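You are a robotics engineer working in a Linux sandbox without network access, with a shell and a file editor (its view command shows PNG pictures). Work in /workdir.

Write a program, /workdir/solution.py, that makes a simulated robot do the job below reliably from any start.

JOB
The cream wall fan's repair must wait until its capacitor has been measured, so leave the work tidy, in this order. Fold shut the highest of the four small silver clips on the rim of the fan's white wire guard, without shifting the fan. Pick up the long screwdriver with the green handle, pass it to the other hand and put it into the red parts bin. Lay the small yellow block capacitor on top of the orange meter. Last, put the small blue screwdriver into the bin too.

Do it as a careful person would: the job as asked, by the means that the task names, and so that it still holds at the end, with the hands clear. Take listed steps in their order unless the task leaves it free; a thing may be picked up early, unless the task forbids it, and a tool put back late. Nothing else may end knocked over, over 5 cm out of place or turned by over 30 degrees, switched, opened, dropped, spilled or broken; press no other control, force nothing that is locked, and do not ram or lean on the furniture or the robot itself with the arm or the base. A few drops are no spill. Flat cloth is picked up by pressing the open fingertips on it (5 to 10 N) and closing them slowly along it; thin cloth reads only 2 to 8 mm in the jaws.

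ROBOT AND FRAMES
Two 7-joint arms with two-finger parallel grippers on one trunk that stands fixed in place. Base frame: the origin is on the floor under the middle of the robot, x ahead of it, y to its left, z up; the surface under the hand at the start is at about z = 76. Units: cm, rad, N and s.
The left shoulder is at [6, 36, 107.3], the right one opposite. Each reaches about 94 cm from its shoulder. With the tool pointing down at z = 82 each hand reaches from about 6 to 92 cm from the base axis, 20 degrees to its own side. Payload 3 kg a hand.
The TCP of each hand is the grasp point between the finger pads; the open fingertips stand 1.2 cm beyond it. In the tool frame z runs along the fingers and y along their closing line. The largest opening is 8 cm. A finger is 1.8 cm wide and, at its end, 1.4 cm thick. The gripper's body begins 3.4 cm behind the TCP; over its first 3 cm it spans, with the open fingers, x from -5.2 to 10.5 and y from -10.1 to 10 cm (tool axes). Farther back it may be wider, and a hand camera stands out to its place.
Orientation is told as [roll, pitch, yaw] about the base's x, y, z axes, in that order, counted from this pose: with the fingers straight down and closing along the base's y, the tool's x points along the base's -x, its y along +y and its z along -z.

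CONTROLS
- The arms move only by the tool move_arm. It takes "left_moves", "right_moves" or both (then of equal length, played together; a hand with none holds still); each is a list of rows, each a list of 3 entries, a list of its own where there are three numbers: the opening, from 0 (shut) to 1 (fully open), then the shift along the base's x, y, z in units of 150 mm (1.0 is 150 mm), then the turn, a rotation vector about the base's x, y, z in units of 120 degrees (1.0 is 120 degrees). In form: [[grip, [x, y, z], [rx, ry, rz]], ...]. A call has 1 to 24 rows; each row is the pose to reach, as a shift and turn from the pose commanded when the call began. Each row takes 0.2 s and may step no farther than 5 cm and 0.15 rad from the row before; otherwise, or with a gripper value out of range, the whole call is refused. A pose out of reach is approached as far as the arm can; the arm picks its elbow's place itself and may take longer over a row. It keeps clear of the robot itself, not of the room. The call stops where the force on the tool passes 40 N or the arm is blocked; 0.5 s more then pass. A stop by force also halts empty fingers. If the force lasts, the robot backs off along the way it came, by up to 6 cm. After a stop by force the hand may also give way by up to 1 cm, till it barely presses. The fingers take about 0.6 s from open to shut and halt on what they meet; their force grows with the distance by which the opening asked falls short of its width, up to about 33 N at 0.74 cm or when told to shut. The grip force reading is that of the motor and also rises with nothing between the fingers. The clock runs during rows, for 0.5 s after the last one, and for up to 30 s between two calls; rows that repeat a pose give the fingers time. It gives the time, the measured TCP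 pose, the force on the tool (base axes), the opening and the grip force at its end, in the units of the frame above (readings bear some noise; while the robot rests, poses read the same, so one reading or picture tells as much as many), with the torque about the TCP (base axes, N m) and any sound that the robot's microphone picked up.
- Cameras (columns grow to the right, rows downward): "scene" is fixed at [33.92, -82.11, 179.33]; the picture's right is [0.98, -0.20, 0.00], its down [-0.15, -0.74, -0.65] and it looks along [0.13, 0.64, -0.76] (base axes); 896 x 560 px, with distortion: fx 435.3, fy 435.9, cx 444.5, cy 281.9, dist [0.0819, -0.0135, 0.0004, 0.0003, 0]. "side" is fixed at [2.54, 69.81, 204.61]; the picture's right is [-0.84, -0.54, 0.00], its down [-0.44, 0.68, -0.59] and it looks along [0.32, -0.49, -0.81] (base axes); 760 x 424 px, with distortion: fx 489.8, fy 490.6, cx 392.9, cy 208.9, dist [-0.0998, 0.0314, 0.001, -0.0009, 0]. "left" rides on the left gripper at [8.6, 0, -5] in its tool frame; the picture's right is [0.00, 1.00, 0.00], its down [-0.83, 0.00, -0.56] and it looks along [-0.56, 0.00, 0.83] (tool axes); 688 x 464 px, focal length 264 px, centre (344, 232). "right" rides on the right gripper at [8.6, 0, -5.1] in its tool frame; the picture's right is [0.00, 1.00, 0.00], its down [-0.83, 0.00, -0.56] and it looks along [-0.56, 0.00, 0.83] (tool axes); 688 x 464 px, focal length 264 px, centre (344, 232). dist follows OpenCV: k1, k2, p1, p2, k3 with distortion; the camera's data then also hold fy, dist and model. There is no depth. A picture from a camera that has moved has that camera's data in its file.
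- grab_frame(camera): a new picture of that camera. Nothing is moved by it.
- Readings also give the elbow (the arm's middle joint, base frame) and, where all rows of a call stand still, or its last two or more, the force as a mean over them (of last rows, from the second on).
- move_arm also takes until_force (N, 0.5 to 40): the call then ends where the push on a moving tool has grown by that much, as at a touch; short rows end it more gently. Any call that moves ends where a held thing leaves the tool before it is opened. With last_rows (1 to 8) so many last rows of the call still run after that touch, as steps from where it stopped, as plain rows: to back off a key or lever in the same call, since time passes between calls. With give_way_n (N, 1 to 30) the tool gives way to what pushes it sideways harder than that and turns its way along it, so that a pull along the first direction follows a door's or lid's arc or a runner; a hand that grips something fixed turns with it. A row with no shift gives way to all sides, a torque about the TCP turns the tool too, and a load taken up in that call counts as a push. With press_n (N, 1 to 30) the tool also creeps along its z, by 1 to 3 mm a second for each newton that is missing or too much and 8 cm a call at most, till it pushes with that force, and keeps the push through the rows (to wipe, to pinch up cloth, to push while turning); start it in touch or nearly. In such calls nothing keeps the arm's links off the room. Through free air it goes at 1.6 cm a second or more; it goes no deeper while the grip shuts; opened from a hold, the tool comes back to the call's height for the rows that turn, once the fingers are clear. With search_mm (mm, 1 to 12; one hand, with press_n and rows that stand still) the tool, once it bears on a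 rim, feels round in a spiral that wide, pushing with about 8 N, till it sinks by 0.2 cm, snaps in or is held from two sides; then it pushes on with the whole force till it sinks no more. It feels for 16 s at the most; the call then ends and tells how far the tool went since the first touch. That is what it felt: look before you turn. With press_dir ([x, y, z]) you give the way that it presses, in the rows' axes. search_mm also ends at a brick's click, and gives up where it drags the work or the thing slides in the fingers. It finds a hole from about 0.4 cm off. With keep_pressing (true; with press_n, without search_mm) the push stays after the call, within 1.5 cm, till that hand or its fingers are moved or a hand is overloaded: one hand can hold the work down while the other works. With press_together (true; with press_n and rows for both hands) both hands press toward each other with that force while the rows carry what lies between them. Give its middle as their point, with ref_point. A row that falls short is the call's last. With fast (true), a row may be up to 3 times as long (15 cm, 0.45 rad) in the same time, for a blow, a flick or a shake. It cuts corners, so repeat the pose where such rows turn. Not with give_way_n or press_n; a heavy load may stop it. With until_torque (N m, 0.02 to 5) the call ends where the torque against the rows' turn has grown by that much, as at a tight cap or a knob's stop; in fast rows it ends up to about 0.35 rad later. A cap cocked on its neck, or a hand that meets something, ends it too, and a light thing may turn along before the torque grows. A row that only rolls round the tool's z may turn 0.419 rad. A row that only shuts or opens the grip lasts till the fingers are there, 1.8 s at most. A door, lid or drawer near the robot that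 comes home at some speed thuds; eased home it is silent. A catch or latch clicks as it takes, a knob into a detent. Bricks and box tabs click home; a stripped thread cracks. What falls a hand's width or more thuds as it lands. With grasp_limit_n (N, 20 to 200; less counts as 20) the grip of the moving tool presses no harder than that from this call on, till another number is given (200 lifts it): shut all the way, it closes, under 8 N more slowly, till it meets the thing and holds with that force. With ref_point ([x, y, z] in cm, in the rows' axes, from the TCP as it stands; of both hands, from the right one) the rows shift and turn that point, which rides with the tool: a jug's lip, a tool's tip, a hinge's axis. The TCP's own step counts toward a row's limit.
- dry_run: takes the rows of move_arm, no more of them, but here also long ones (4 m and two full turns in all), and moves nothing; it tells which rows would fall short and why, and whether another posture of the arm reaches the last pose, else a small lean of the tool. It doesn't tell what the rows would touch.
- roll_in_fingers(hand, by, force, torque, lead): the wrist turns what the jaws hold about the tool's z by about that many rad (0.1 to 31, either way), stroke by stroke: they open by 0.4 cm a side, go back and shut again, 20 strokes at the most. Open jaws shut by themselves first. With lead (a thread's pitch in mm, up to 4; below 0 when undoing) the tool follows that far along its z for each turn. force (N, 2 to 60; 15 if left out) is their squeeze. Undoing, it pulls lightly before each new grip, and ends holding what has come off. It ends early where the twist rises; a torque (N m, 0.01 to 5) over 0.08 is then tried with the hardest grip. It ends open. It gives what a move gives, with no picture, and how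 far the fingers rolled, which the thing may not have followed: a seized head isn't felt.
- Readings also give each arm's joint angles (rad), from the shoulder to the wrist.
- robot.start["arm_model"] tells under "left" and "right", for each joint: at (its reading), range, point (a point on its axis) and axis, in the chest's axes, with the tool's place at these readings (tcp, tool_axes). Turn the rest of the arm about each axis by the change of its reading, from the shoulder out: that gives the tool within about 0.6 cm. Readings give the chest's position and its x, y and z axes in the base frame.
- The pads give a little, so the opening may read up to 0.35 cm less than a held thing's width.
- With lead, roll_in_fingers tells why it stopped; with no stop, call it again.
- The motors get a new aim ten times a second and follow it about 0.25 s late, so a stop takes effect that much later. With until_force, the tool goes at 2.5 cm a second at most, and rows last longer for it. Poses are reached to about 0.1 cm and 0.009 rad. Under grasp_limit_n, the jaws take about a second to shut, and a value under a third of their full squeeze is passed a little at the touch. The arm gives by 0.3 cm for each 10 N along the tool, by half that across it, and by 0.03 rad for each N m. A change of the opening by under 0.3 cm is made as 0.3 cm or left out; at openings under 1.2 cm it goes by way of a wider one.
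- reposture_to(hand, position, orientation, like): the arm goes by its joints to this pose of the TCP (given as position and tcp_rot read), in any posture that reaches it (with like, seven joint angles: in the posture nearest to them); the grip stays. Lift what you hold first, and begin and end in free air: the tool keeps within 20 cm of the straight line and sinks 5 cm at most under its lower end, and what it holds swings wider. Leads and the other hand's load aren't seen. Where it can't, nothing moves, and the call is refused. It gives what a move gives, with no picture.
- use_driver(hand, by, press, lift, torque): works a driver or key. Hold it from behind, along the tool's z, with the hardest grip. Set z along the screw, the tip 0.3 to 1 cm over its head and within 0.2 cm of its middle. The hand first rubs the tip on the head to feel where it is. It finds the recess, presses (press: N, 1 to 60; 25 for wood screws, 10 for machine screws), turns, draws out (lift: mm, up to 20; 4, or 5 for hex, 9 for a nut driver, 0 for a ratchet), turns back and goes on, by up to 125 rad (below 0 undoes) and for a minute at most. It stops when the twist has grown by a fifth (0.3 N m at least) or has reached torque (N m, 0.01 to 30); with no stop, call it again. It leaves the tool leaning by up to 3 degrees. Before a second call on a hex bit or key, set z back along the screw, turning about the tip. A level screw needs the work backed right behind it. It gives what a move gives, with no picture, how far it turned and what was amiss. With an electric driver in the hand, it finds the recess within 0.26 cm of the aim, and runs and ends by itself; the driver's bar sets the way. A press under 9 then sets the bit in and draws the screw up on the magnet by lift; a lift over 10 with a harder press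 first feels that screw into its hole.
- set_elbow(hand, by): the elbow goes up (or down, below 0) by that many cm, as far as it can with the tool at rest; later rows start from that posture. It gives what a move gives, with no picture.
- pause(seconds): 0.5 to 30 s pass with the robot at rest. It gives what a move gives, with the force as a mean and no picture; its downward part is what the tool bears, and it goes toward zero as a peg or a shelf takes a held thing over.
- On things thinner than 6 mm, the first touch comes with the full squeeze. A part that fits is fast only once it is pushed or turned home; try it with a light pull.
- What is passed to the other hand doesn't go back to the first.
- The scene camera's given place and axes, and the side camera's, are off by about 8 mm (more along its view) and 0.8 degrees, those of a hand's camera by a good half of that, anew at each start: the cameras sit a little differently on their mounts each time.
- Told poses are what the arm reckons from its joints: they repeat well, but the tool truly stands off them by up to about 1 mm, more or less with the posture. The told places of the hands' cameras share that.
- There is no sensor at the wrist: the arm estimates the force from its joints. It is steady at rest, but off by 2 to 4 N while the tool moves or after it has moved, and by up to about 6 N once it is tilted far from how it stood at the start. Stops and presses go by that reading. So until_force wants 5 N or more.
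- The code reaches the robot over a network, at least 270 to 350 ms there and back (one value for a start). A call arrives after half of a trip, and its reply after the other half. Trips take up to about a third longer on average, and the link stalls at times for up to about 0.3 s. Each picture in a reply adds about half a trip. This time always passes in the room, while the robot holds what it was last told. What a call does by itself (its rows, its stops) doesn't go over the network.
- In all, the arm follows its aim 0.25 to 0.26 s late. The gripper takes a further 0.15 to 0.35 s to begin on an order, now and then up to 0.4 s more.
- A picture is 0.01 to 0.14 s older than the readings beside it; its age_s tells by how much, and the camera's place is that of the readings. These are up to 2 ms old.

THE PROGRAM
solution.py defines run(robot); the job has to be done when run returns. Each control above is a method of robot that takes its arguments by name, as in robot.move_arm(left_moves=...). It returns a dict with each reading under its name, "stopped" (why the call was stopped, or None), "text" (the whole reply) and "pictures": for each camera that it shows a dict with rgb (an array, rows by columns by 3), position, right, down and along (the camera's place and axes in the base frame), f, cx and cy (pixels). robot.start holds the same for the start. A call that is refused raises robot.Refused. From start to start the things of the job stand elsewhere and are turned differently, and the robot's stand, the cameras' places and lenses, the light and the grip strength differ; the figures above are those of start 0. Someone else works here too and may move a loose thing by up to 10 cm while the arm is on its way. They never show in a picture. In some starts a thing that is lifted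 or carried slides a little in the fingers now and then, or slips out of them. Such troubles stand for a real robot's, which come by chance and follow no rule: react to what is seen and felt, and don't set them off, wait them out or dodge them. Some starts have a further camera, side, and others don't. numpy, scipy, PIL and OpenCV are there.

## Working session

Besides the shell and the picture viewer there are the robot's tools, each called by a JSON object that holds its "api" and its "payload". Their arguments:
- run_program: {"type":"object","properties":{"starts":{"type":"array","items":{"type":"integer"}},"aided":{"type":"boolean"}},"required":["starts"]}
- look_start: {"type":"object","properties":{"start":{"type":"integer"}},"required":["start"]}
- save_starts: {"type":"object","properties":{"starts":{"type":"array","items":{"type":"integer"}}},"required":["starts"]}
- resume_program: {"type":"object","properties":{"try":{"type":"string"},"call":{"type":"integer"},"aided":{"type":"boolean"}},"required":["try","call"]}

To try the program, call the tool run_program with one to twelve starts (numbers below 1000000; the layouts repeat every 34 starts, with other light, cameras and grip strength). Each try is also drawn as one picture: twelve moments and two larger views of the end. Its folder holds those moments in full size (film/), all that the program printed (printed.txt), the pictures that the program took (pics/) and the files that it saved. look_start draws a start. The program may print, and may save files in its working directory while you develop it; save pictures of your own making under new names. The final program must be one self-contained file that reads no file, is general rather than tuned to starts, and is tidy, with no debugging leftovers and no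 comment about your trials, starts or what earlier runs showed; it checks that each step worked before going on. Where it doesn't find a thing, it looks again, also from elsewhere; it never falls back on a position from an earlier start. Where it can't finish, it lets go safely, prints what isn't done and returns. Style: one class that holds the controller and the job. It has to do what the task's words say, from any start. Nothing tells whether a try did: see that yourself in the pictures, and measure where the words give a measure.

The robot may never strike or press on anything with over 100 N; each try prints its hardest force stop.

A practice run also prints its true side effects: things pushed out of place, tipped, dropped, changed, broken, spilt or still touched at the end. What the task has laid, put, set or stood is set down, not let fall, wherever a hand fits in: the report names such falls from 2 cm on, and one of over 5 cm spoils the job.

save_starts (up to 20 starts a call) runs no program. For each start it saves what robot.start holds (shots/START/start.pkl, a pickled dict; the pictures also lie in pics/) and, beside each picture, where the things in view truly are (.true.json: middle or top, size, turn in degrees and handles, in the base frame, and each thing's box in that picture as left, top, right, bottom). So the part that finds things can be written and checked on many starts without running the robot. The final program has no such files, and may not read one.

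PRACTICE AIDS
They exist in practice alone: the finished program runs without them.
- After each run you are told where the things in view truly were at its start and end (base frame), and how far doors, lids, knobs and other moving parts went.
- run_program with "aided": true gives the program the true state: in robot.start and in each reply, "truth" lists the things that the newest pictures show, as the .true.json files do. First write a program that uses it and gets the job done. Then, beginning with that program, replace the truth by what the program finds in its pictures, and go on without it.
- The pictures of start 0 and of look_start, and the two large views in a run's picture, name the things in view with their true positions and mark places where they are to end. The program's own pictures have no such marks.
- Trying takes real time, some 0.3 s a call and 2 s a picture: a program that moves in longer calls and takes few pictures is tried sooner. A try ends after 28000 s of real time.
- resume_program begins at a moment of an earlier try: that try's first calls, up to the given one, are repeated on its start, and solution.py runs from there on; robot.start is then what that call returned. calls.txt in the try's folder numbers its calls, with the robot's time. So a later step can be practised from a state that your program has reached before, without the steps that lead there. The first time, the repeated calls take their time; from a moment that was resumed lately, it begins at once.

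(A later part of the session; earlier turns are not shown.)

```bash
cd /workdir && ls && cat mk.sh && cat src/head.py src/geom.py src/motion.py
```

```text
__pycache__
cal0.pkl
carve.npz
col.py
dv.py
ed.py
fake.py
fan0.pkl
fan1.pkl
fanfit.py
fanview.py
fk.sh
lib0.py
mk.sh
mont.py
o1.txt
o2.txt
offl.py
pics
runs
sfm.py
shots
solution.py
src
src_v1
start0
summ.py
t1.py
t10.py
t11.py
t12.py
t13.py
t14.py
t15.py
t16.py
t17.py
t18.py
t19.py
t2.py
t3.py
t4.py
t5.py
t6.py
t7.py
t8.py
t9.py
tr.py
v
vl.py
vo.py
#!/bin/bash
# usage: mk.sh parts...
cd /workdir; rm -f solution.py; for p in "$@"; do cat src/$p.py >> solution.py; done; python3 -m py_compile solution.py && wc -l solution.py
"""Leave the fan repair tidy: shut the top guard clip, hand the green screwdriver over and put it in
the bin, lay the capacitor on the meter, put the blue screwdriver in the bin.

Lengths are in cm and angles in degrees unless they are joint angles. A place is (x, y, z, yaw): where
a thing's own origin rests and how it is turned. Everything is found with the two hand cameras.
"""
from contextlib import suppress
from itertools import combinations, product
from types import SimpleNamespace

import cv2
import numpy as np
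from scipy.optimize import least_squares, minimize
from scipy.spatial.transform import Rotation

X, Y, UP = np.eye(3)
SIDE = {"left": 1, "right": -1}
OTHER = {"left": "right", "right": "left"}
TOOL_DOWN = np.diag([-1.0, 1.0, -1.0])
BENCH = 76.0
CAMERA_IN_TOOL = np.array([8.6, 0.0, -5.05])
PAD_CORNER = np.array([0.9, 0.86, -0.365])
HOVER = 14.0
PARKING = np.array([30.0, 78.0, 124.0])
MOST_ROWS = 24

# The hand as boxes in the tool frame: (x0, x1, y0, y1, z0, z1).
HAND_BOXES = [(-2, 2, -10.2, 10.2, -11, -3.4), (-5.2, -2.8, -1.8, 1.8, -8.5, -4.6),
              (8.0, 11.0, -1.4, 1.4, -8.3, -5.1), (3, 8, -0.6, 0.6, -10, -8),
              (-4.5, 4.5, -4.5, 4.5, -16, -11), (-3.2, 3.2, -10, 10, -16, -11)]
# Spheres that cover the forearm (back from the wrist, to its side) and the gripper (tool frame).
FOREARM = [(0, 0), (0, 7), (10, 6), (19, 2), (28, 0), (37, 0)]
GRIPPER = [(0, -7, -8), (0, 7, -8), (6, 0, -7), (0, 0, -16)]
LINK_RADIUS = 6.0

# The fan in its own frame, whose origin lies on the bench under the middle of the guard's rim.
RIM_CENTRE = np.array([0.0, 0.0, 17.21])
RIM_RADIUS = 18.93
FAN_AXIS = np.array([0.859, 0.0, 0.512])
CLIP_HINGE = np.array([-7.52, 11.96, 29.69])
CLIP_RADIAL = np.array([-0.397, 0.632, 0.666])
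FAN_BODY = [(-6.4, 0, 13.2, 7.5), (-10.3, 0, 10.9, 7.5), (-14.6, 0, 8.4, 7), (-18.5, -1, 7, 6.5),
            (-11, 0, 17, 6), (-15, -1, 13, 6), (-11, -12, 11, 5), (-15.6, -19.8, 5.5, 6), (-12.8, -24.9, 9, 6),
            (-10, -30, 13, 6), (-15.1, -18.9, 12, 6), (-12, -26, 16, 6)]

# The other things as boxes in their own frames. A screwdriver's x runs from its handle to its tip.
SOLIDS = {"bin": (-7.5, 7.5, -11.75, 11.75, 0, 12.5), "meter": (-5, 5, -9, 9, 0, 4.6),
          "capacitor": (-2.3, 2.3, -1, 1, 0, 1.8), "green": (-9.8, 9.3, -1.25, 1.25, 0, 2.5),
          "blue": (-4.6, 4.5, -0.85, 0.85, 0, 1.7), "spare": (-2.3, 2.3, -1, 1, 0, 1.8)}
FLOORS = {"bin": 0.7, "meter": 3.6, "bench": 0.0}

# The screwdrivers' handles as (x, radius), and the fan's cream parts as pairs of balls (x, y, z, radius).
HANDLES = {"green": [(-9.55, 0.45), (-9.25, 0.9), (-8.5, 1.25), (-4.1, 1.25), (-3.1, 0.9), (-2.3, 0.88),
                     (-1.5, 1.1), (-0.55, 1.05), (-0.35, 0.7)],
           "blue": [(-4.45, 0.4), (-4.2, 0.68), (-3.6, 0.85), (-1.6, 0.87), (-0.8, 0.62), (-0.3, 0.78),
                    (0.35, 0.75), (0.5, 0.5)]}
FAN_SHELL = [[(-11.2, 1.2, 18.5, 4.4), (-18, -1.8, 9.2, 5.5)], [(-11.8, -1.5, 16.8, 5.1), (-15, -3, 6.8, 4.4)],
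             [(-7.8, -11.5, 13, 1.9), (-13.8, -15.2, 12, 3.4)], [(-16.5, -11.8, 10.5, 0.9), (-13.5, -28, 17.8, 1.9)]]
# The bin's walls and floor, and the grey and white fields on the meter, as boxes.
BIN_WALLS = [(-7.5, -7.15, -11.75, 11.75, 0, 12.5), (7.15, 7.5, -11.75, 11.75, 0, 12.5),
             (-7.5, 7.5, 10.45, 11.75, 0, 12.5), (-7.5, 7.5, -11.75, 11.75, 0, 6.5)]
METER_FIELDS = [(-4.6, 4.6, 1.65, 8.65, 3.6, 3.9), (-3.5, 3.5, -0.4, 0.9, 3.6, 3.6), (-3.2, 2.2, -5.4, -0.9, 3.6, 4)]

# A pixel has a thing's colour if all tests are positive. r, g and b are shares of the brightest channel.
COLOURS = {
    "bin": lambda r, g, b, top: [20 * (r - g - 0.15), 25 * (0.26 * (r - b) - (g - b))],
    "meter": lambda r, g, b, top: [12 * (channel - 0.66) for channel in (r, g, b)],
    "capacitor": lambda r, g, b, top: [16 * (g - b - 0.6 * (r - b)), 10 * (g - b - 0.28), 10 * (r - g + 0.08)],
    "green": lambda r, g, b, top: [7 * (g - r - 0.17), 12 * (g - b - 0.06)],
    "blue": lambda r, g, b, top: [9 * (b - r - 0.06), 12 * (b - g + 0.04), 12 * (g - r + 0.01)],
    "fan": lambda r, g, b, top: [(top - 125) / 25, 25 * (g - b - 0.05), 12 * (b - 0.5), 25 * (0.07 - r + g)],
    "spare": lambda r, g, b, top: [12 * (channel - 0.66) for channel in (r, g, b)]}

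# The turns by which a thing's outline looks nearly the same.
LOOKALIKE_TURNS = {"bin": [0, 90, 180, 270], "meter": [0, 180], "green": [0, 180], "blue": [0, 180]}

# Ways to take a thing. A side is the hand's yaw on it, the spot along it, the opening and a penalty.
# The first pitch is preferred, and the fingertips stay a gap above the bench.
GRASPS = {
    "green": dict(sides=[(180, -5.5, 5.5, 0), (180, -6.5, 5.5, 0.4), (180, -7.5, 5.5, 0.8)],
                  pitches=(30, 20, 40, 10), gap=0.35),
    "shaft": dict(sides=[(0, 7.1, 4, 0)], pitches=(33, 42), gap=0.2),
    "capacitor": dict(sides=[(0, 0, 4.5, 0), (180, 0, 4.5, 0), (90, 0, 6.5, 1.5), (270, 0, 6.5, 1.5)],
                      pitches=(0, 15, 30, 45, -15, -30), gap=0.55),
    "blue": dict(sides=[(0, -3.1, 4.6, 0), (180, 3.0, 3.6, 1.2)], pitches=(15, 5, 25, -8, -20), gap=0.2)}

GOALS = {"green": "bin", "capacitor": "meter", "blue": "bin"}
SIGHT = np.array([-0.342, 0.0, 0.94])
SURVEY = [((0.34, 0, -0.94), 0, 46), ((-0.28, -0.2, -0.94), 35, 36), ((0, 0, -1), -20, 44),
          ((0.34, 0, -0.94), -90, 36), ((0, -0.34, -0.94), -165, 36)]
SEARCH = (40, 62, 84), (-45, -18, 9, 36, 63)
# Where the hands may meet: the screwdriver's heading and roll, its x and y, and its height over the bench.
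MEETINGS = (-20, 10, 40, 70), (20, 45), range(42, 76, 8), range(-20, 30, 8), (9, 13, 18, 24)
CLIP_SIGHTS = [(0, 0, -1), (0.51, 0, -0.86), (0.92, 0, -0.39), (0.4, -0.63, -0.67)]


def turn(axis, degrees):
    return Rotation.from_rotvec(np.radians(degrees) * np.asarray(axis)).as_matrix()


def tool_axes(yaw, pitch=0.0, roll=0.0):
    """Fingers down, the camera behind them as seen along yaw; pitch lifts the camera's side."""
    return Rotation.from_euler("ZYX", [yaw, pitch, roll], degrees=True).as_matrix() @ TOOL_DOWN


def placed(place, points):
    """Points of a thing's own frame in the base frame."""
    return np.asarray(points) @ turn(UP, place[3]).T + place[:3]


def box_points(box, spacing):
    """A grid of points on the faces of a box."""
    ticks = [np.linspace(a, b, 1 + int(np.ceil((b - a) / spacing))) for a, b in np.reshape(box, (3, 2))]
    return np.array([p for p in product(*ticks) if any(v in (t[0], t[-1]) for v, t in zip(p, ticks))])


def finger_points(opening):
    """The corners of both fingers in the tool frame, at the tip, the middle and the root."""
    return np.array([[(x, side * (opening / 2 + out), z)
                      for z, thick in ((1.2, 1.4), (-1.0, 1.6), (-3.4, 2.7))
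                      for x in (-0.9, 0.9) for out in (0, thick)] for side in (-1, 1)])


def finger_hulls(opening):
    """The fingers and their links as the hand's camera sees them: convex bodies in the tool frame."""
    levels = ((1.3, 1.0, 0, 1.6), (-1.0, 1.0, 0, 2.0), (-3.4, 1.3, 0.2, 3.6), (-5.0, 1.6, 0.2, 5.5))
    return np.array([[(x, side * (opening / 2 + out), z) for z, half, *outs in levels[k:k + 2]
                      for x in (-half, half) for out in outs] for side in (-1, 1) for k in range(3)])


def coloured_hulls(name):
    """The parts of a thing that have its colour: convex bodies, given by their corners in its own frame."""
    if name in HANDLES:
        spokes = np.array([turn(X, angle) @ Y for angle in range(0, 360, 30)])
        rings = [radius * spokes + (x, 0, SOLIDS[name][5] / 2) for x, radius in HANDLES[name]]
        return np.concatenate([rings[:-1], rings[1:]], axis=1)
    ball = box_points((-1, 1) * 3, 1)
    ball /= np.linalg.norm(ball, axis=1, keepdims=True)
    if name == "fan":
        return np.array([np.vstack([radius * ball + centre for *centre, radius in pair]) for pair in FAN_SHELL])
    if name in ("capacitor", "spare"):
        return np.array([np.vstack([0.4 * ball + p for p in product((-1.5, 1.5), (-0.6, 0.6), (0.4, 1.4))])])
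    boxes = BIN_WALLS if name == "bin" else METER_FIELDS
    return np.array([list(product(*np.reshape(box, (3, 2)))) for box in boxes])


def draw(shape, hulls):
    """A picture of convex bodies, given by their corners in pixels: 255 on them and 0 beside them."""
    canvas = np.zeros(shape, np.uint8)
    for corners in hulls:
        cv2.fillConvexPoly(canvas, cv2.convexHull(np.int32(16 * corners)), 255, cv2.LINE_AA, 4)
    return canvas


def halo(canvas, width):
    """The band round what is drawn."""
    distance = cv2.distanceTransform(np.uint8(canvas < 128), cv2.DIST_L2, 3)
    return (distance > 1) & (distance < 1 + max(width, 1.5))


def descend(cost, start, steps):
    """The nearest minimum of a function, searched with first steps of the given sizes."""
    steps = np.array(steps, float)
    simplex = np.vstack([np.zeros(len(steps)), np.eye(len(steps))])
    found = minimize(lambda change: cost(start + change * steps), simplex[0], method="Nelder-Mead",
                     options=dict(initial_simplex=simplex, xatol=0.03, fatol=np.inf))
    return start + found.x * steps


class Job:
    """The controller of both arms and the job that they do."""

    def __init__(self, robot):
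        self.robot = robot
        self.state = robot.start
        self.arms = {hand: self.read_arm(hand) for hand in SIDE}
        self.opening = {hand: min(8.0, self.state[hand + "_grip_width"]) for hand in SIDE}
        self.hand_points = np.vstack([box_points(box, 2.6) for box in HAND_BOXES])
        self.mount = {hand: np.zeros(6) for hand in SIDE}
        self.tint = {hand: np.ones(3) for hand in SIDE}
        self.places = {}
        self.held = {}
        self.refused = {hand: [] for hand in SIDE}
        self.taker = None
        self.clicked = False

    # ---- kinematics

    def read_arm(self, hand):
        model = self.state["arm_model"][hand]
        chest, origin = np.array(self.state["chest axes"]).T, np.array(self.state["chest position"])
        axes = np.array(model["axis"]) @ chest.T
        axes /= np.linalg.norm(axes, axis=1, keepdims=True)
        low, high = np.array(model["range"]).T
        return SimpleNamespace(
            at=np.array(model["at"]), low=low, high=high, axes=axes,
            points=np.array(model["point"]) @ chest.T + origin, tcp=chest @ model["tcp"] + origin,
            tool=Rotation.from_matrix(chest @ np.array(model["tool_axes"]).T).as_matrix())

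    def joints(self, hand):
        return np.array([self.state[hand + "_joint angles"]])

    def pose(self, hand):
        return (np.array(self.state[hand + "_position"]),
                Rotation.from_euler("xyz", self.state[hand + "_tcp_rot"]).as_matrix() @ TOOL_DOWN)

    def chain(self, hand, q):
        """For each row of joint angles: the TCP, the tool's axes, and the joints' points and axes."""
        arm = self.arms[hand]
        rot, shift = np.tile(np.eye(3), (len(q), 1, 1)), np.zeros((len(q), 3))
        points, axes = np.empty((2, len(q), 7, 3))
        for i, change in enumerate((q - arm.at).T):
            points[:, i], axes[:, i] = rot @ arm.points[i] + shift, rot @ arm.axes[i]
            rot = rot @ Rotation.from_rotvec(np.outer(change, arm.axes[i])).as_matrix()
            shift = points[:, i] - rot @ arm.points[i]
        return rot @ arm.tcp + shift, rot @ arm.tool, points, axes

    def solve(self, hand, p, rot, seed=None):
        """Joint angles for many poses and how strained each posture is (infinitely, if out of reach)."""
        arm = self.arms[hand]
        if seed is None:
            seeds = [np.tile([0, 0.3, 0, 1.7, 0, 1.6, wrist], (len(p), 1)) for wrist in (0.7, -2.3)]
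            q, strain = map(np.array, zip(*[self.solve(hand, p, rot, s) for s in seeds]))
            best = strain.argmin(0), np.arange(len(p))
            return q[best], strain[best]
        middle, half = (arm.high + arm.low) / 2, (arm.high - arm.low) / 2
        low, high = arm.low + 0.05, arm.high - 0.05
        low[3] = 0.5
        q = np.array(seed, float)
        for step in range(40):
            tcp, tool, points, axes = self.chain(hand, q)
            error = np.hstack([(p - tcp) / 30, Rotation.from_matrix(rot @ tool.transpose(0, 2, 1)).as_rotvec()])
            jac_t = np.concatenate([np.cross(axes, tcp[:, None] - points) / 30, axes], axis=2)
            ease = -(((q - middle) / half) ** 9 + q * [0, 0, 0.25, 0, 0.02, 0, 0]) * (step < 30)
            rest = error[..., None] - jac_t.transpose(0, 2, 1) @ ease[..., None]
            change = ease + (jac_t @ np.linalg.solve(jac_t.transpose(0, 2, 1) @ jac_t + 1e-3 * np.eye(6), rest))[..., 0]
            q = np.clip(q + change / np.maximum(1, np.abs(change).max(1, keepdims=True) / 0.4), low, high)
        strain = (((q - middle) / half) ** 8).sum(1) + 0.3 * q[:, 2] ** 2 + 2 * np.maximum(0, 0.9 - q[:, 3])
        return q, np.where(np.linalg.norm(error, axis=1) < 0.004, strain, np.inf)

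    # ---- room around the arms

    def distance(self, points, skip=()):
        """How far points are from the nearest known thing."""
        gap = np.full(points.shape[:-1], 50.0)
        for name, place in self.places.items():
            if name in skip:
                continue
            local = (points - place[:3]) @ turn(UP, place[3])
            if name == "fan":
                for *centre, radius in FAN_BODY:
                    gap = np.minimum(gap, np.linalg.norm(local - centre, axis=-1) - radius)
                depth = (local - RIM_CENTRE) @ FAN_AXIS
                out = np.linalg.norm(local - RIM_CENTRE - depth[..., None] * FAN_AXIS, axis=-1)
                beyond = np.stack([out - RIM_RADIUS + 3, np.abs(depth + 1) - 1], axis=-1)
                gap = np.minimum(gap, np.linalg.norm(np.maximum(beyond, 0), axis=-1) - 3.5)
            else:
                low, high = np.reshape(SOLIDS[name], (3, 2)).T
                beyond = np.maximum(low - local, local - high)
                gap = np.minimum(gap, np.linalg.norm(np.maximum(beyond, 0), axis=-1) + np.minimum(beyond.max(-1), 0))
        return gap

    def arm_spheres(self, hand, q):
        """Centres of the spheres that cover the forearm with the wrist, the gripper, and the rest of the arm."""
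        tcp, tool, joints, axes = self.chain(hand, q)
        axes[:, 4] *= np.sign(np.sum(axes[:, 4] * (joints[:, 5] - joints[:, 3]), axis=1, keepdims=True))
        shoulder, across = joints[:, 1:2], 7 * axes[:, 1:2]
        upper = np.linspace(joints[:, 1], joints[:, 3], 4, axis=1)
        return (joints[:, 5:6] - np.array(FOREARM) @ axes[:, 4:6],
                np.array(GRIPPER) @ tool.transpose(0, 2, 1) + tcp[:, None],
                np.hstack([upper + across, upper - across, shoulder - np.outer((12, 24), UP)]))

    def room(self, hand, q, opening, skip=()):
        """For each posture, the least gap between the arm, its hand or its load and what stands about."""
        tcp, tool, _, _ = self.chain(hand, q)
        tips = finger_points(opening).reshape(-1, 3)
        if hand in self.held:
            load = self.held[hand]
            tips = np.vstack([tips, box_points(SOLIDS[load.name], 4) @ load.axes.T + load.origin])
        points = np.vstack([self.hand_points, tips]) @ tool.transpose(0, 2, 1) + tcp[:, None]
        forearm, gripper, _ = self.arm_spheres(hand, q)
        off_the_bench = len(self.hand_points) if "bench" in skip else None
        gaps = [self.distance(points, skip), points[:, :off_the_bench, 2] - BENCH,
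                self.distance(forearm) - LINK_RADIUS, forearm[..., 2] - BENCH - LINK_RADIUS]
        if "arm" not in skip:
            other = np.hstack(self.arm_spheres(OTHER[hand], self.joints(OTHER[hand])))[0]
            apart = np.linalg.norm(np.hstack([forearm, gripper])[:, :, None] - other, axis=-1)
            gaps.append(apart.min(2) - 2 * LINK_RADIUS - 0.5)
        return np.hstack(gaps).min(1)

    def costs(self, hand, p, rot, opening, skip=(), margin=1.5, entry=HOVER * UP):
        """The postures from which poses are entered, and what speaks against each pose."""
        q, cost = self.solve(hand, p, rot)
        ok = np.isfinite(cost)
        if ok.any():
            room = self.room(hand, q[ok], opening, skip)
            q[ok], strain = self.solve(hand, (p + entry)[ok], rot[ok], q[ok])
            cost[ok] += strain + np.where(room > margin / 8, 6 * np.maximum(0, 1 - room / margin) ** 2, np.inf)
        for posture in self.refused[hand]:
            cost[np.abs(q - posture).max(1) < 0.25] += 10
        return q, cost

    def choose(self, hand, options, opening, **limits):
        """The best of some poses, each a namespace with p, rot and a penalty; it gets its posture as q."""
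        p, rot = np.array([o.p for o in options]), np.array([o.rot for o in options])
        q, cost = self.costs(hand, p, rot, opening, **limits)
        cost += [o.penalty for o in options] + 0.03 * np.abs(q - self.joints(hand)).max(1)
        best = cost.argmin()
        if not np.isfinite(cost[best]):
            raise RuntimeError(f"the {hand} hand has no clear way there")
        options[best].q, options[best].cost = q[best], cost[best]
        return options[best]

    # ---- motion

    def command(self, control, **arguments):
        """Call a control, keep its readings and notice a load that has left the fingers."""
        self.state = getattr(self.robot, control)(**arguments)
        self.clicked |= "click" in self.state["text"]
        for hand, load in list(self.held.items()):
            if self.state[hand + "_grip_width"] < 0.4 * load.width:
                self.forget_load(hand)
                raise RuntimeError(f"the {load.name} left the {hand} hand")

    def forget_load(self, hand):
        """From now on, expect the load under where the hand had it."""
        load, (p, rot) = self.held.pop(hand), self.pose(hand)
        origin, heading = p + rot @ load.origin, rot @ load.axes[:, 0]
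        self.places[load.name] = np.array([*origin[:2], BENCH, np.degrees(np.arctan2(heading[1], heading[0]))])

    def follow(self, hand, points, rots, **limits):
        """Move through closely spaced poses. Tells whether the hand got to the last one."""
        for first in range(0, len(points), MOST_ROWS):
            rows, (here, axes) = slice(first, first + MOST_ROWS), self.pose(hand)
            shifts = (points[rows] - here) / 15
            twists = Rotation.from_matrix(rots[rows] @ axes.T).as_rotvec() / np.radians(120)
            moves = [[self.opening[hand] / 8, *row] for row in zip(shifts.tolist(), twists.tolist())]
            self.command("move_arm", **{hand + "_moves": moves}, **limits)
            if self.state["stopped"] or not self.is_at(hand, points[rows][-1], rots[rows][-1]):
                return False
        return True

    def is_at(self, hand, p, rot):
        here, axes = self.pose(hand)
        return np.linalg.norm(here - p) < 0.8 and Rotation.from_matrix(rot @ axes.T).magnitude() < 0.04

    def glide(self, hand, p, rot=None, step=2.5, **limits):
        """Move in a straight line. Tells whether the hand got there."""
        here, axes = self.pose(hand)
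        twist = np.zeros(3) if rot is None else Rotation.from_matrix(rot @ axes.T).as_rotvec()
        count = 1 + int(max(np.linalg.norm(p - here) / step, np.linalg.norm(twist) / 0.1))
        shares = np.arange(1, count + 1)[:, None] / count
        return self.follow(hand, here + shares * (p - here), Rotation.from_rotvec(shares * twist).as_matrix() @ axes,
                           **limits)

    def shift(self, hand, by, **manner):
        return self.glide(hand, self.pose(hand)[0] + by, **manner)

    def grip(self, hand, opening):
        """Set the fingers' opening and return the width that they stop at."""
        self.opening[hand] = opening
        self.command("move_arm", **{hand + "_moves": [[opening / 8, [0, 0, 0], [0, 0, 0]]] * 2})
        return self.state[hand + "_grip_width"]

    def swing(self, hand, p, rot, q, splits=2):
        """Move quickly by the joints. A swing that is refused is tried again in two halves."""
        try:
            self.command("reposture_to", hand=hand, position=p.tolist(), like=q.tolist(),
                         orientation=Rotation.from_matrix(rot @ TOOL_DOWN).as_euler("xyz").tolist())
        except self.robot.Refused:
            if not splits:
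                return False
            half = (self.joints(hand) + q) / 2
            (half_p,), (half_rot,), _, _ = self.chain(hand, half)
            return (self.swing(hand, half_p, half_rot, half[0], splits - 1)
                    and self.swing(hand, p, rot, q, splits - 1))
        return not self.state["stopped"]

    def carry(self, hand, way):
        """Move slowly along the poses that some postures give. Tells whether the arm ends in the last posture."""
        tcp, tool, _, _ = self.chain(hand, way)
        turns = Rotation.from_matrix(tool[1:] @ tool[:-1].transpose(0, 2, 1)).magnitude()
        rows = np.append(0, np.cumsum(np.hypot(np.linalg.norm(np.diff(tcp, axis=0), axis=1) / 2.5, turns / 0.1) + 0.01))
        ticks = np.linspace(0, rows[-1], 2 + int(rows[-1]))[1:]
        points, rots, _, _ = self.chain(hand, np.column_stack([np.interp(ticks, rows, angles) for angles in way.T]))
        return self.follow(hand, points, rots) and np.abs(self.joints(hand) - way[-1]).max() < 0.6

    def route(self, hand, p, rot, q):
        """The postures on the lowest roomy way to above a pose, and that way's two ends."""
        here, axes = self.pose(hand)
        least = min(0.0, self.room(hand, self.joints(hand), self.opening[hand])[0] - 0.3)
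        routes = []
        for level in BENCH + np.arange(8 if hand in self.held else 14, 60, 3):
            ends = np.array([here, p])
            ends[:, 2] = np.maximum(ends[:, 2], level)
            angles, strain = self.solve(hand, ends, np.array([axes, rot]), np.vstack([self.joints(hand), q]))
            if not np.isfinite(strain).all():
                continue
            way = np.linspace(*angles, 16)
            if hand in self.held:
                straight, strain = self.solve(hand, np.linspace(*ends, 16), self.chain(hand, way)[1], way)
                if np.isfinite(strain).all() and np.abs(np.diff(straight, axis=0)).max() < 0.5:
                    way = straight
            room = self.room(hand, way[1:-1], self.opening[hand]).min()
            if room > 3:
                return way, ends
            if room > least:
                routes.append((round(room), way, ends))
        return max(routes, key=lambda route: route[0], default=(0, None, None))[1:]

    def travel(self, hand, p, rot, q):
        """Go to a pose, over what stands about. A load is carried slowly and no higher than need be."""
        way, ends = self.route(hand, p, rot, q)
        if way is not None:
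            if ends[0, 2] > self.pose(hand)[0][2] + 0.5:
                self.glide(hand, ends[0])
            if (hand in self.held and self.carry(hand, way)) or self.swing(hand, ends[1], rot, way[-1]):
                if np.linalg.norm(self.pose(hand)[0] - p) > 0.3:
                    self.glide(hand, p, rot)
        if not self.is_at(hand, p, rot):
            self.refused[hand].append(q)
            raise RuntimeError(f"the {hand} arm found no way")

    def go_to(self, hand, p, rot):
        q, strain = self.solve(hand, np.array([p]), np.array([rot]))
        if not np.isfinite(strain[0]):
            raise RuntimeError(f"a pose is out of the {hand} arm's reach")
        self.travel(hand, p, rot, q[0])

    def park(self, hand):
        p = PARKING * (1, SIDE[hand], 1)
        if np.linalg.norm(self.pose(hand)[0] - p) > 2:
            self.go_to(hand, p, tool_axes(0))

    def release(self, hand, way_out):
        """Open the fingers a little and draw the hand back."""
        width = self.held[hand].width
        self.forget_load(hand)
        self.grip(hand, min(8.0, width + 1.6))
        self.shift(hand, 0.3 * way_out, step=1.0)
        self.shift(hand, 0.7 * way_out)
```

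```bash
cd /workdir && cat src/cam.py src/vis.py
```

```text
    # ---- the hand cameras

    def snap(self, hand):
        """Take a picture. Its clear pixels are those that the hand's own fingers leave free."""
        picture = self.robot.grab_frame(camera=hand)["pictures"][hand]
        axes = np.column_stack([picture[key] for key in ("right", "down", "along")])
        view = SimpleNamespace(hand=hand, rgb=cv2.GaussianBlur(np.float32(picture["rgb"]), (0, 0), 0.7),
                               origin=np.array(picture["position"]), axes=Rotation.from_matrix(axes).as_matrix(),
                               focal=picture["f"], centre=np.array([picture["cx"], picture["cy"]]))
        p, rot = self.pose(hand)
        fingers = finger_hulls(self.state[hand + "_grip_width"]) @ rot.T + p
        view.clear = draw(view.rgb.shape[:2], self.project(view, fingers)) == 0
        return view

    def camera(self, view):
        """Where the camera truly was and how it was turned."""
        shift, twist = self.mount[view.hand].reshape(2, 3)
        return view.origin + view.axes @ shift, view.axes @ cv2.Rodrigues(twist)[0]

    def project(self, view, points):
        origin, axes = self.camera(view)
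        local = (points - origin) @ axes
        return view.centre + view.focal * local[..., :2] / np.maximum(local[..., 2:], 0.5)

    def cast(self, view, pixels, height):
        """The points at a height that some pixels show."""
        origin, axes = self.camera(view)
        rays = (pixels - view.centre) / view.focal @ axes[:, :2].T + axes[:, 2]
        return origin + rays * (height - origin[2]) / np.minimum(rays[..., 2:], -0.01)

    def sample(self, view, image, points):
        """An image's values where points show in it, and zero outside of it."""
        pixels = np.float32(self.project(view, points))
        return cv2.remap(np.float32(image), pixels[..., 0], pixels[..., 1], cv2.INTER_LINEAR)

    def match_grain(self, views, middle, reach):
        """Pairs of pixels that show the same spot of the bench, as (view, view, pixel, pixel)."""
        cell, half = 0.08, 14
        ticks = np.arange(-22, 22, cell)
        grid = middle + ticks[:, None] * X + ticks[:, None, None] * Y
        flats, seen = [], []
        for view in views:
            flat = self.sample(view, np.log(view.rgb.sum(2) + 10), grid)
            flats.append(cv2.GaussianBlur(flat, (0, 0), 0.7) - cv2.GaussianBlur(flat, (0, 0), 6))
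            seen.append(cv2.erode(np.uint8(self.sample(view, view.clear, grid)), np.ones((41, 41)), borderValue=0))
        pairs = []
        for a, b in combinations(range(len(views)), 2):
            corners = cv2.goodFeaturesToTrack(flats[a], 150, 0.001, half, mask=seen[a] & seen[b], blockSize=7)
            for u, v in [] if corners is None else corners[:, 0]:
                fits = cv2.matchTemplate(cv2.getRectSubPix(flats[b], (2 * (half + reach) + 1,) * 2, (u, v)),
                                         cv2.getRectSubPix(flats[a], (2 * half + 1,) * 2, (u, v)),
                                         cv2.TM_CCOEFF_NORMED)
                _, best, _, (i, j) = cv2.minMaxLoc(fits)
                if best > 0.75 and 0 < min(i, j) and max(i, j) < 2 * reach:
                    low, high = fits[[j, j - 1], [i - 1, i]], fits[[j, j + 1], [i + 1, i]]
                    shift = np.array([i, j]) - reach + (low - high) / (2 * (low + high - 2 * best) - 1e-9)
                    spot = grid[int(v), int(u)]
                    pairs.append([a, b, *self.project(views[a], spot),
                                  *self.project(views[b], spot + cell * np.append(shift, 0))])
        return np.reshape(pairs, (-1, 6))

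    def pad_corners(self, views):
        """The corners where the dark pads meet the pale fingers: their places in the last view, and their pixels."""
        view, (p, rot) = views[-1], self.pose(views[-1].hand)
        shade = np.log(np.mean([each.rgb for each in views], (0, 3)) + 15)
        edges = np.linspace(0.15, 1, 10)[:, None, None] * [(0, 0, 1.3), (0, -0.75, -0.85)]
        paler = np.array([(0, 0.04, 0), (0, 0.03, -0.026)])
        shifts = np.array([(0, y, z) for y, z in product(np.arange(-1.6, 1.6, 0.025), repeat=2)])
        corners, pixels = [], []
        for side in (-1, 1):
            corner, axes = PAD_CORNER + self.state[view.hand + "_grip_width"] / 2 * Y, (rot * (1, side, 1)).T
            pale, dark = [self.sample(view, shade, (corner + shifts[:, None] + line.reshape(-1, 3)) @ axes + p)
                          for line in (edges + paler, edges - paler)]
            contrast = np.maximum((pale - dark).reshape(len(shifts), -1, 2).mean(1), 0).prod(1)
            corners.append(corner @ axes + p)
            pixels.append(self.project(view, corners[-1] + shifts[contrast.argmax()] @ axes))
        return np.array(corners), np.array(pixels)

    def calibrate(self, hand, views, middle):
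        """Find how the camera sits on the hand, from the bench's grain and the fingers, and find its tint."""
        def mismatch(mount):
            self.mount[hand] = mount
            gaps = np.zeros((len(pairs), 3))
            for (index, view), (end, sign) in product(enumerate(views), enumerate((1, -1))):
                rows = pairs[:, end] == index
                gaps[rows] += sign * self.cast(view, pairs[rows, 2 + 2 * end:4 + 2 * end], BENCH)
            pads = np.tile(0.04 * (self.project(views[-1], corners) - pixels).ravel(), 40)
            return np.concatenate([gaps[:, :2].ravel(), pads, mount * [0.03, 0.03, 0.03, 2, 2, 2]])

        for reach in (18, 5):
            pairs = self.match_grain(views, middle, reach)
            corners, pixels = self.pad_corners(views)
            self.mount[hand] = least_squares(mismatch, self.mount[hand], loss="cauchy", f_scale=0.06).x
        greys = np.vstack([view.rgb[~view.clear] for view in views])
        greys = greys[(greys.min(1) > 0.65 * greys.max(1)) & (greys.min(1) > 60) & (greys.max(1) < 245)]
        self.tint[hand] = np.median(greys / greys[:, 1:2], axis=0) if len(greys) else np.ones(3)

    # ---- finding things in pictures

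    def tinge(self, name, views):
        """Give each view weights from -1 to 1: how surely each pixel has a thing's colour."""
        for view in views:
            rgb = np.float32(view.rgb / self.tint[view.hand]) + 6
            top = rgb.max(2)
            weights = np.clip(np.min(COLOURS[name](*(rgb / top[..., None]).transpose(2, 0, 1), top), 0), -1, 1)
            glare = view.rgb.min(2) > 225
            view.weights = np.where(glare, np.maximum(weights, 0), weights) * view.clear

    def cover(self, views, hulls):
        """The sum of the weights that some bodies would cover."""
        total = 0.0
        for view in views:
            canvas = draw(view.clear.shape, self.project(view, hulls))
            u, v, width, height = cv2.boundingRect(canvas)
            total += np.sum(canvas[v:v + height, u:u + width] * view.weights[v:v + height, u:u + width]) / 255
        return total

    def likeness(self, view, hulls):
        """From 0 to 1: how well a view shows the colour on some bodies and not round them, if it shows them."""
        pixels = self.project(view, hulls)
        canvas = draw(view.clear.shape, pixels)
        whole = cv2.contourArea(cv2.convexHull(np.float32(pixels.reshape(-1, 2))))
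        inside = (canvas > 127) & view.clear
        around = halo(canvas, 0.12 * np.sqrt(inside.sum())) & view.clear
        if inside.sum() < 30 or around.sum() < 30:
            return 0.0
        contrast = (view.weights[inside] > 0).mean() - (view.weights[around] > 0).mean()
        return max(0.0, contrast) * min(1.0, inside.sum() / min(0.5 * whole, 6000))

    def shaft_shows(self, name, view, place):
        """From 0 to 1: how clearly a thin line runs where a screwdriver's shaft would be."""
        along = np.linspace(HANDLES[name][-1][0] + 0.8, SOLIDS[name][1] - 0.5, 12)
        lines = along[:, None] * X + np.arange(-0.9, 1, 0.15)[:, None, None] * Y + SOLIDS[name][5] / 2 * UP
        shades = self.sample(view, np.log(view.rgb[..., 2] + 15), placed(place, lines))
        left, right = shades[5:8] - shades[1:4], shades[5:8] - shades[9:12]
        ridge = np.minimum(np.abs(left), np.abs(right)) * (left * right > 0) * shades.all(0)
        return np.tanh(5 * ridge).mean(1).max()

    def guesses(self, name, views):
        """The places where a thing's outline, as seen from above, best fits its colour in the views."""
        hulls = coloured_hulls(name)
        size = np.abs(hulls[..., :2]).max()
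        cell = np.clip(size / 25, 0.2, 0.8)
        grid = np.arange(10, 130, cell)[:, None] * X + np.arange(-90, 110, cell)[:, None, None] * Y
        level = (BENCH + np.median(hulls[..., 2])) * UP
        evidence = sum(self.sample(view, np.maximum(view.weights, 0), grid + level) for view in views)
        half, yaws, fits = int(1.5 * size / cell) + 2, range(0, 360, 12), []
        for yaw in yaws:
            stamp = draw((2 * half + 1,) * 2, (hulls @ turn(UP, yaw).T)[..., :2] / cell + half)
            band = halo(stamp, 0.2 * np.sqrt(np.count_nonzero(stamp)))
            fits.append(cv2.filter2D(evidence, -1, stamp / stamp.sum() - band / band.sum()))
        best, turns, found = np.max(fits, 0), np.argmax(fits, 0), []
        least = max(0.15, 0.3 * best.max())
        while len(found) < 4 and best.max() > least:
            row, column = np.unravel_index(best.argmax(), best.shape)
            found.append(np.array([*grid[row, column, :2], BENCH, yaws[turns[row, column]]]))
            cv2.circle(best, (int(column), int(row)), int(size / cell), 0, -1)
        return found

    def fit(self, name, views, guess):
        """The place near a guess where a thing best covers its colour, and how well it shows there."""
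        hulls = coloured_hulls(name)
        size = np.abs(hulls[..., :2]).max()

        def place_of(values):
            return np.insert(values, 2, guess[2])

        shows = np.array([self.likeness(view, placed(guess, hulls)) for view in views])
        best = [views[k] for k in np.argsort(-shows)[:5] if shows[k] >= 0.6 * shows.max()]
        values = guess[[0, 1, 3]]
        for step in (0.3 + 0.08 * size, 0.4):
            values = descend(lambda v: -self.cover(best, placed(place_of(v), hulls)), values,
                             (step, step, np.degrees(step / size)))
        place = place_of(values)
        shows = [self.likeness(view, placed(place, hulls))
                 + (0.15 * self.shaft_shows(name, view, place) - 0.08 if name in HANDLES else 0) for view in best]
        return place, np.mean(shows) + 0.03 * (len(best) - 1)

    def locate(self, name, views):
        """Where some views show a thing, or None. Of places that fit alike, the one nearest the last is taken."""
        self.tinge(name, views)
        last, middle = self.places.get(name), coloured_hulls(name).mean((0, 1)) * (1, 1, 0)

        def fits_round(guess):
            spot = placed(guess, middle)
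            spot[2] = BENCH + (FLOORS[self.support(spot)] if name in GOALS else 0)
            yaws = guess[3] + np.array(LOOKALIKE_TURNS.get(name, [0]))
            return [self.fit(name, views, np.append(spot - turn(UP, yaw) @ middle, yaw)) for yaw in yaws]

        fits = [] if last is None else fits_round(last)
        if not any(score > 0.8 and self.apart(name, place, last) < 3 for place, score in fits):
            fits += [fit for guess in self.guesses(name, views) for fit in fits_round(guess)]
        self.fits = fits
        centre = np.array([45, 0]) if last is None else last[:2]
        place, score = max(fits, default=(None, 0), key=lambda fit: fit[1] - 0.003 * np.linalg.norm(fit[0][:2] - centre))
        return place if score > 0.45 else None

    def update(self, name, views):
        """Take a thing's place from some views. Tells whether they show it."""
        place = self.locate(name, views)
        if place is not None:
            self.places[name] = place
        return place is not None

    def middle(self, name):
        """The point under the middle of a thing's coloured parts."""
        return placed(self.places[name], coloured_hulls(name).mean((0, 1)) * (1, 1, 0))

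    def support(self, point):
        """What a thing at a point would lie on."""
        for name in ("bin", "meter"):
            if name in self.places:
                local = (point - self.places[name][:3]) @ turn(UP, self.places[name][3])
                if (np.abs(local[:2]) < SOLIDS[name][1:4:2]).all():
                    return name
        return "bench"

    @staticmethod
    def apart(name, place, other):
        """How far a thing's coloured parts move from one place to another."""
        hulls = coloured_hulls(name)
        return np.abs(placed(place, hulls) - placed(other, hulls))[..., :2].max()

    def fit_rim(self, views, place):
        """The fan's exact place, from both edges of its guard's rim, and how clearly these show."""
        spokes = np.array([turn(FAN_AXIS, angle) @ CLIP_RADIAL for angle in np.linspace(-100, 100, 120)])
        rim = RIM_CENTRE + RIM_RADIUS * spokes
        probes = []
        for view in views:
            rays = rim - (self.camera(view)[0] - place[:3]) @ turn(UP, place[3])
            rays /= np.linalg.norm(rays, axis=1, keepdims=True)
            across = np.cross(rays, np.cross(FAN_AXIS, spokes))
            across /= np.linalg.norm(across, axis=1, keepdims=True)
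            in_front = np.sum(rays * spokes, axis=1) < np.where(rays @ FAN_AXIS > -0.15, -0.3, 1)
            probes.append((view, np.log(view.rgb[..., 2] + 15) * view.clear, in_front,
                           np.vstack([rim + offset * across - CLIP_HINGE for offset in (-0.34, -0.1, 0.34, 0.1)])))

        def clarity(poses):
            total = np.zeros(len(poses))
            turns = Rotation.from_rotvec(np.outer(poses[:, 3], UP), degrees=True).as_matrix()
            for view, shade, in_front, points in probes:
                shades = self.sample(view, shade, points @ turns.transpose(0, 2, 1) + poses[:, None, :3])
                shades = shades.reshape(len(poses), 2, 2, -1)
                steps = np.tanh(3 * (shades[:, :, 1] - shades[:, :, 0])) * (shades > 2.7).all(2) * in_front
                edges = steps.reshape(len(poses), 2, -1, 6).mean(3)
                total += (np.abs(edges.sum(1)) + edges.sum(1) / 2 + np.abs(edges).min(1)).mean(1) / len(views)
            return total

        shifts = [(x, y, 0, 0) for x, y in product(np.arange(-4.5, 4.6, 0.3), repeat=2)]
        grids = [np.append(placed(place, CLIP_HINGE), place[3] + spin) + shifts for spin in range(-8, 9, 2)]
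        starts = [grid[clarity(grid).argmax()] for grid in grids]
        ends = np.array([descend(lambda pose: -clarity(pose[None])[0], start, (0.2, 0.2, 0, 1)) for start in starts])
        best = ends[clarity(ends).argmax()]
        self.fits = ends, clarity(ends)
        return np.append(placed(best, -CLIP_HINGE), best[3]), clarity(best[None])[0]

    def check_load(self, hand, *other_cameras):
        """See how a load lies in the fingers, where it can slide and swivel. Tells whether it lies as before."""
        load, (p, rot) = self.held[hand], self.pose(hand)
        views = [self.snap(camera) for camera in (hand, *other_cameras)]
        views[0].clear[:] = True
        self.tinge(load.name, views)
        hulls = coloured_hulls(load.name) @ load.axes.T + load.origin
        area = 1 + sum(np.count_nonzero(draw(view.clear.shape, self.project(view, hulls @ rot.T + p)))
                       for view in views)

        def cost(change):
            moved = hulls @ turn(Y, change[1]).T + change * (1, 0, 1)
            aside = (load.origin @ turn(Y, change[1]).T + change * (1, 0, 1)) @ turn(Y, change[1]) @ load.axes[:, 2]
            return (-self.cover(views, moved @ rot.T + p) / area + 0.01 * np.linalg.norm(change * (1, 0.1, 1))
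                    + 0.02 * (aside - load.origin @ load.axes[:, 2]) ** 2)

        change = min((descend(cost, swivel * Y, (0.5, 6, 0.5)) for swivel in range(-60, 61, 20)), key=cost)
        self.info = change, cost(change), cost(0 * Y)
        load.axes = turn(Y, change[1]) @ load.axes
        load.origin = turn(Y, change[1]) @ load.origin + change * (1, 0, 1)
        return np.linalg.norm(change * (1, 0.1, 1)) < 0.6
```

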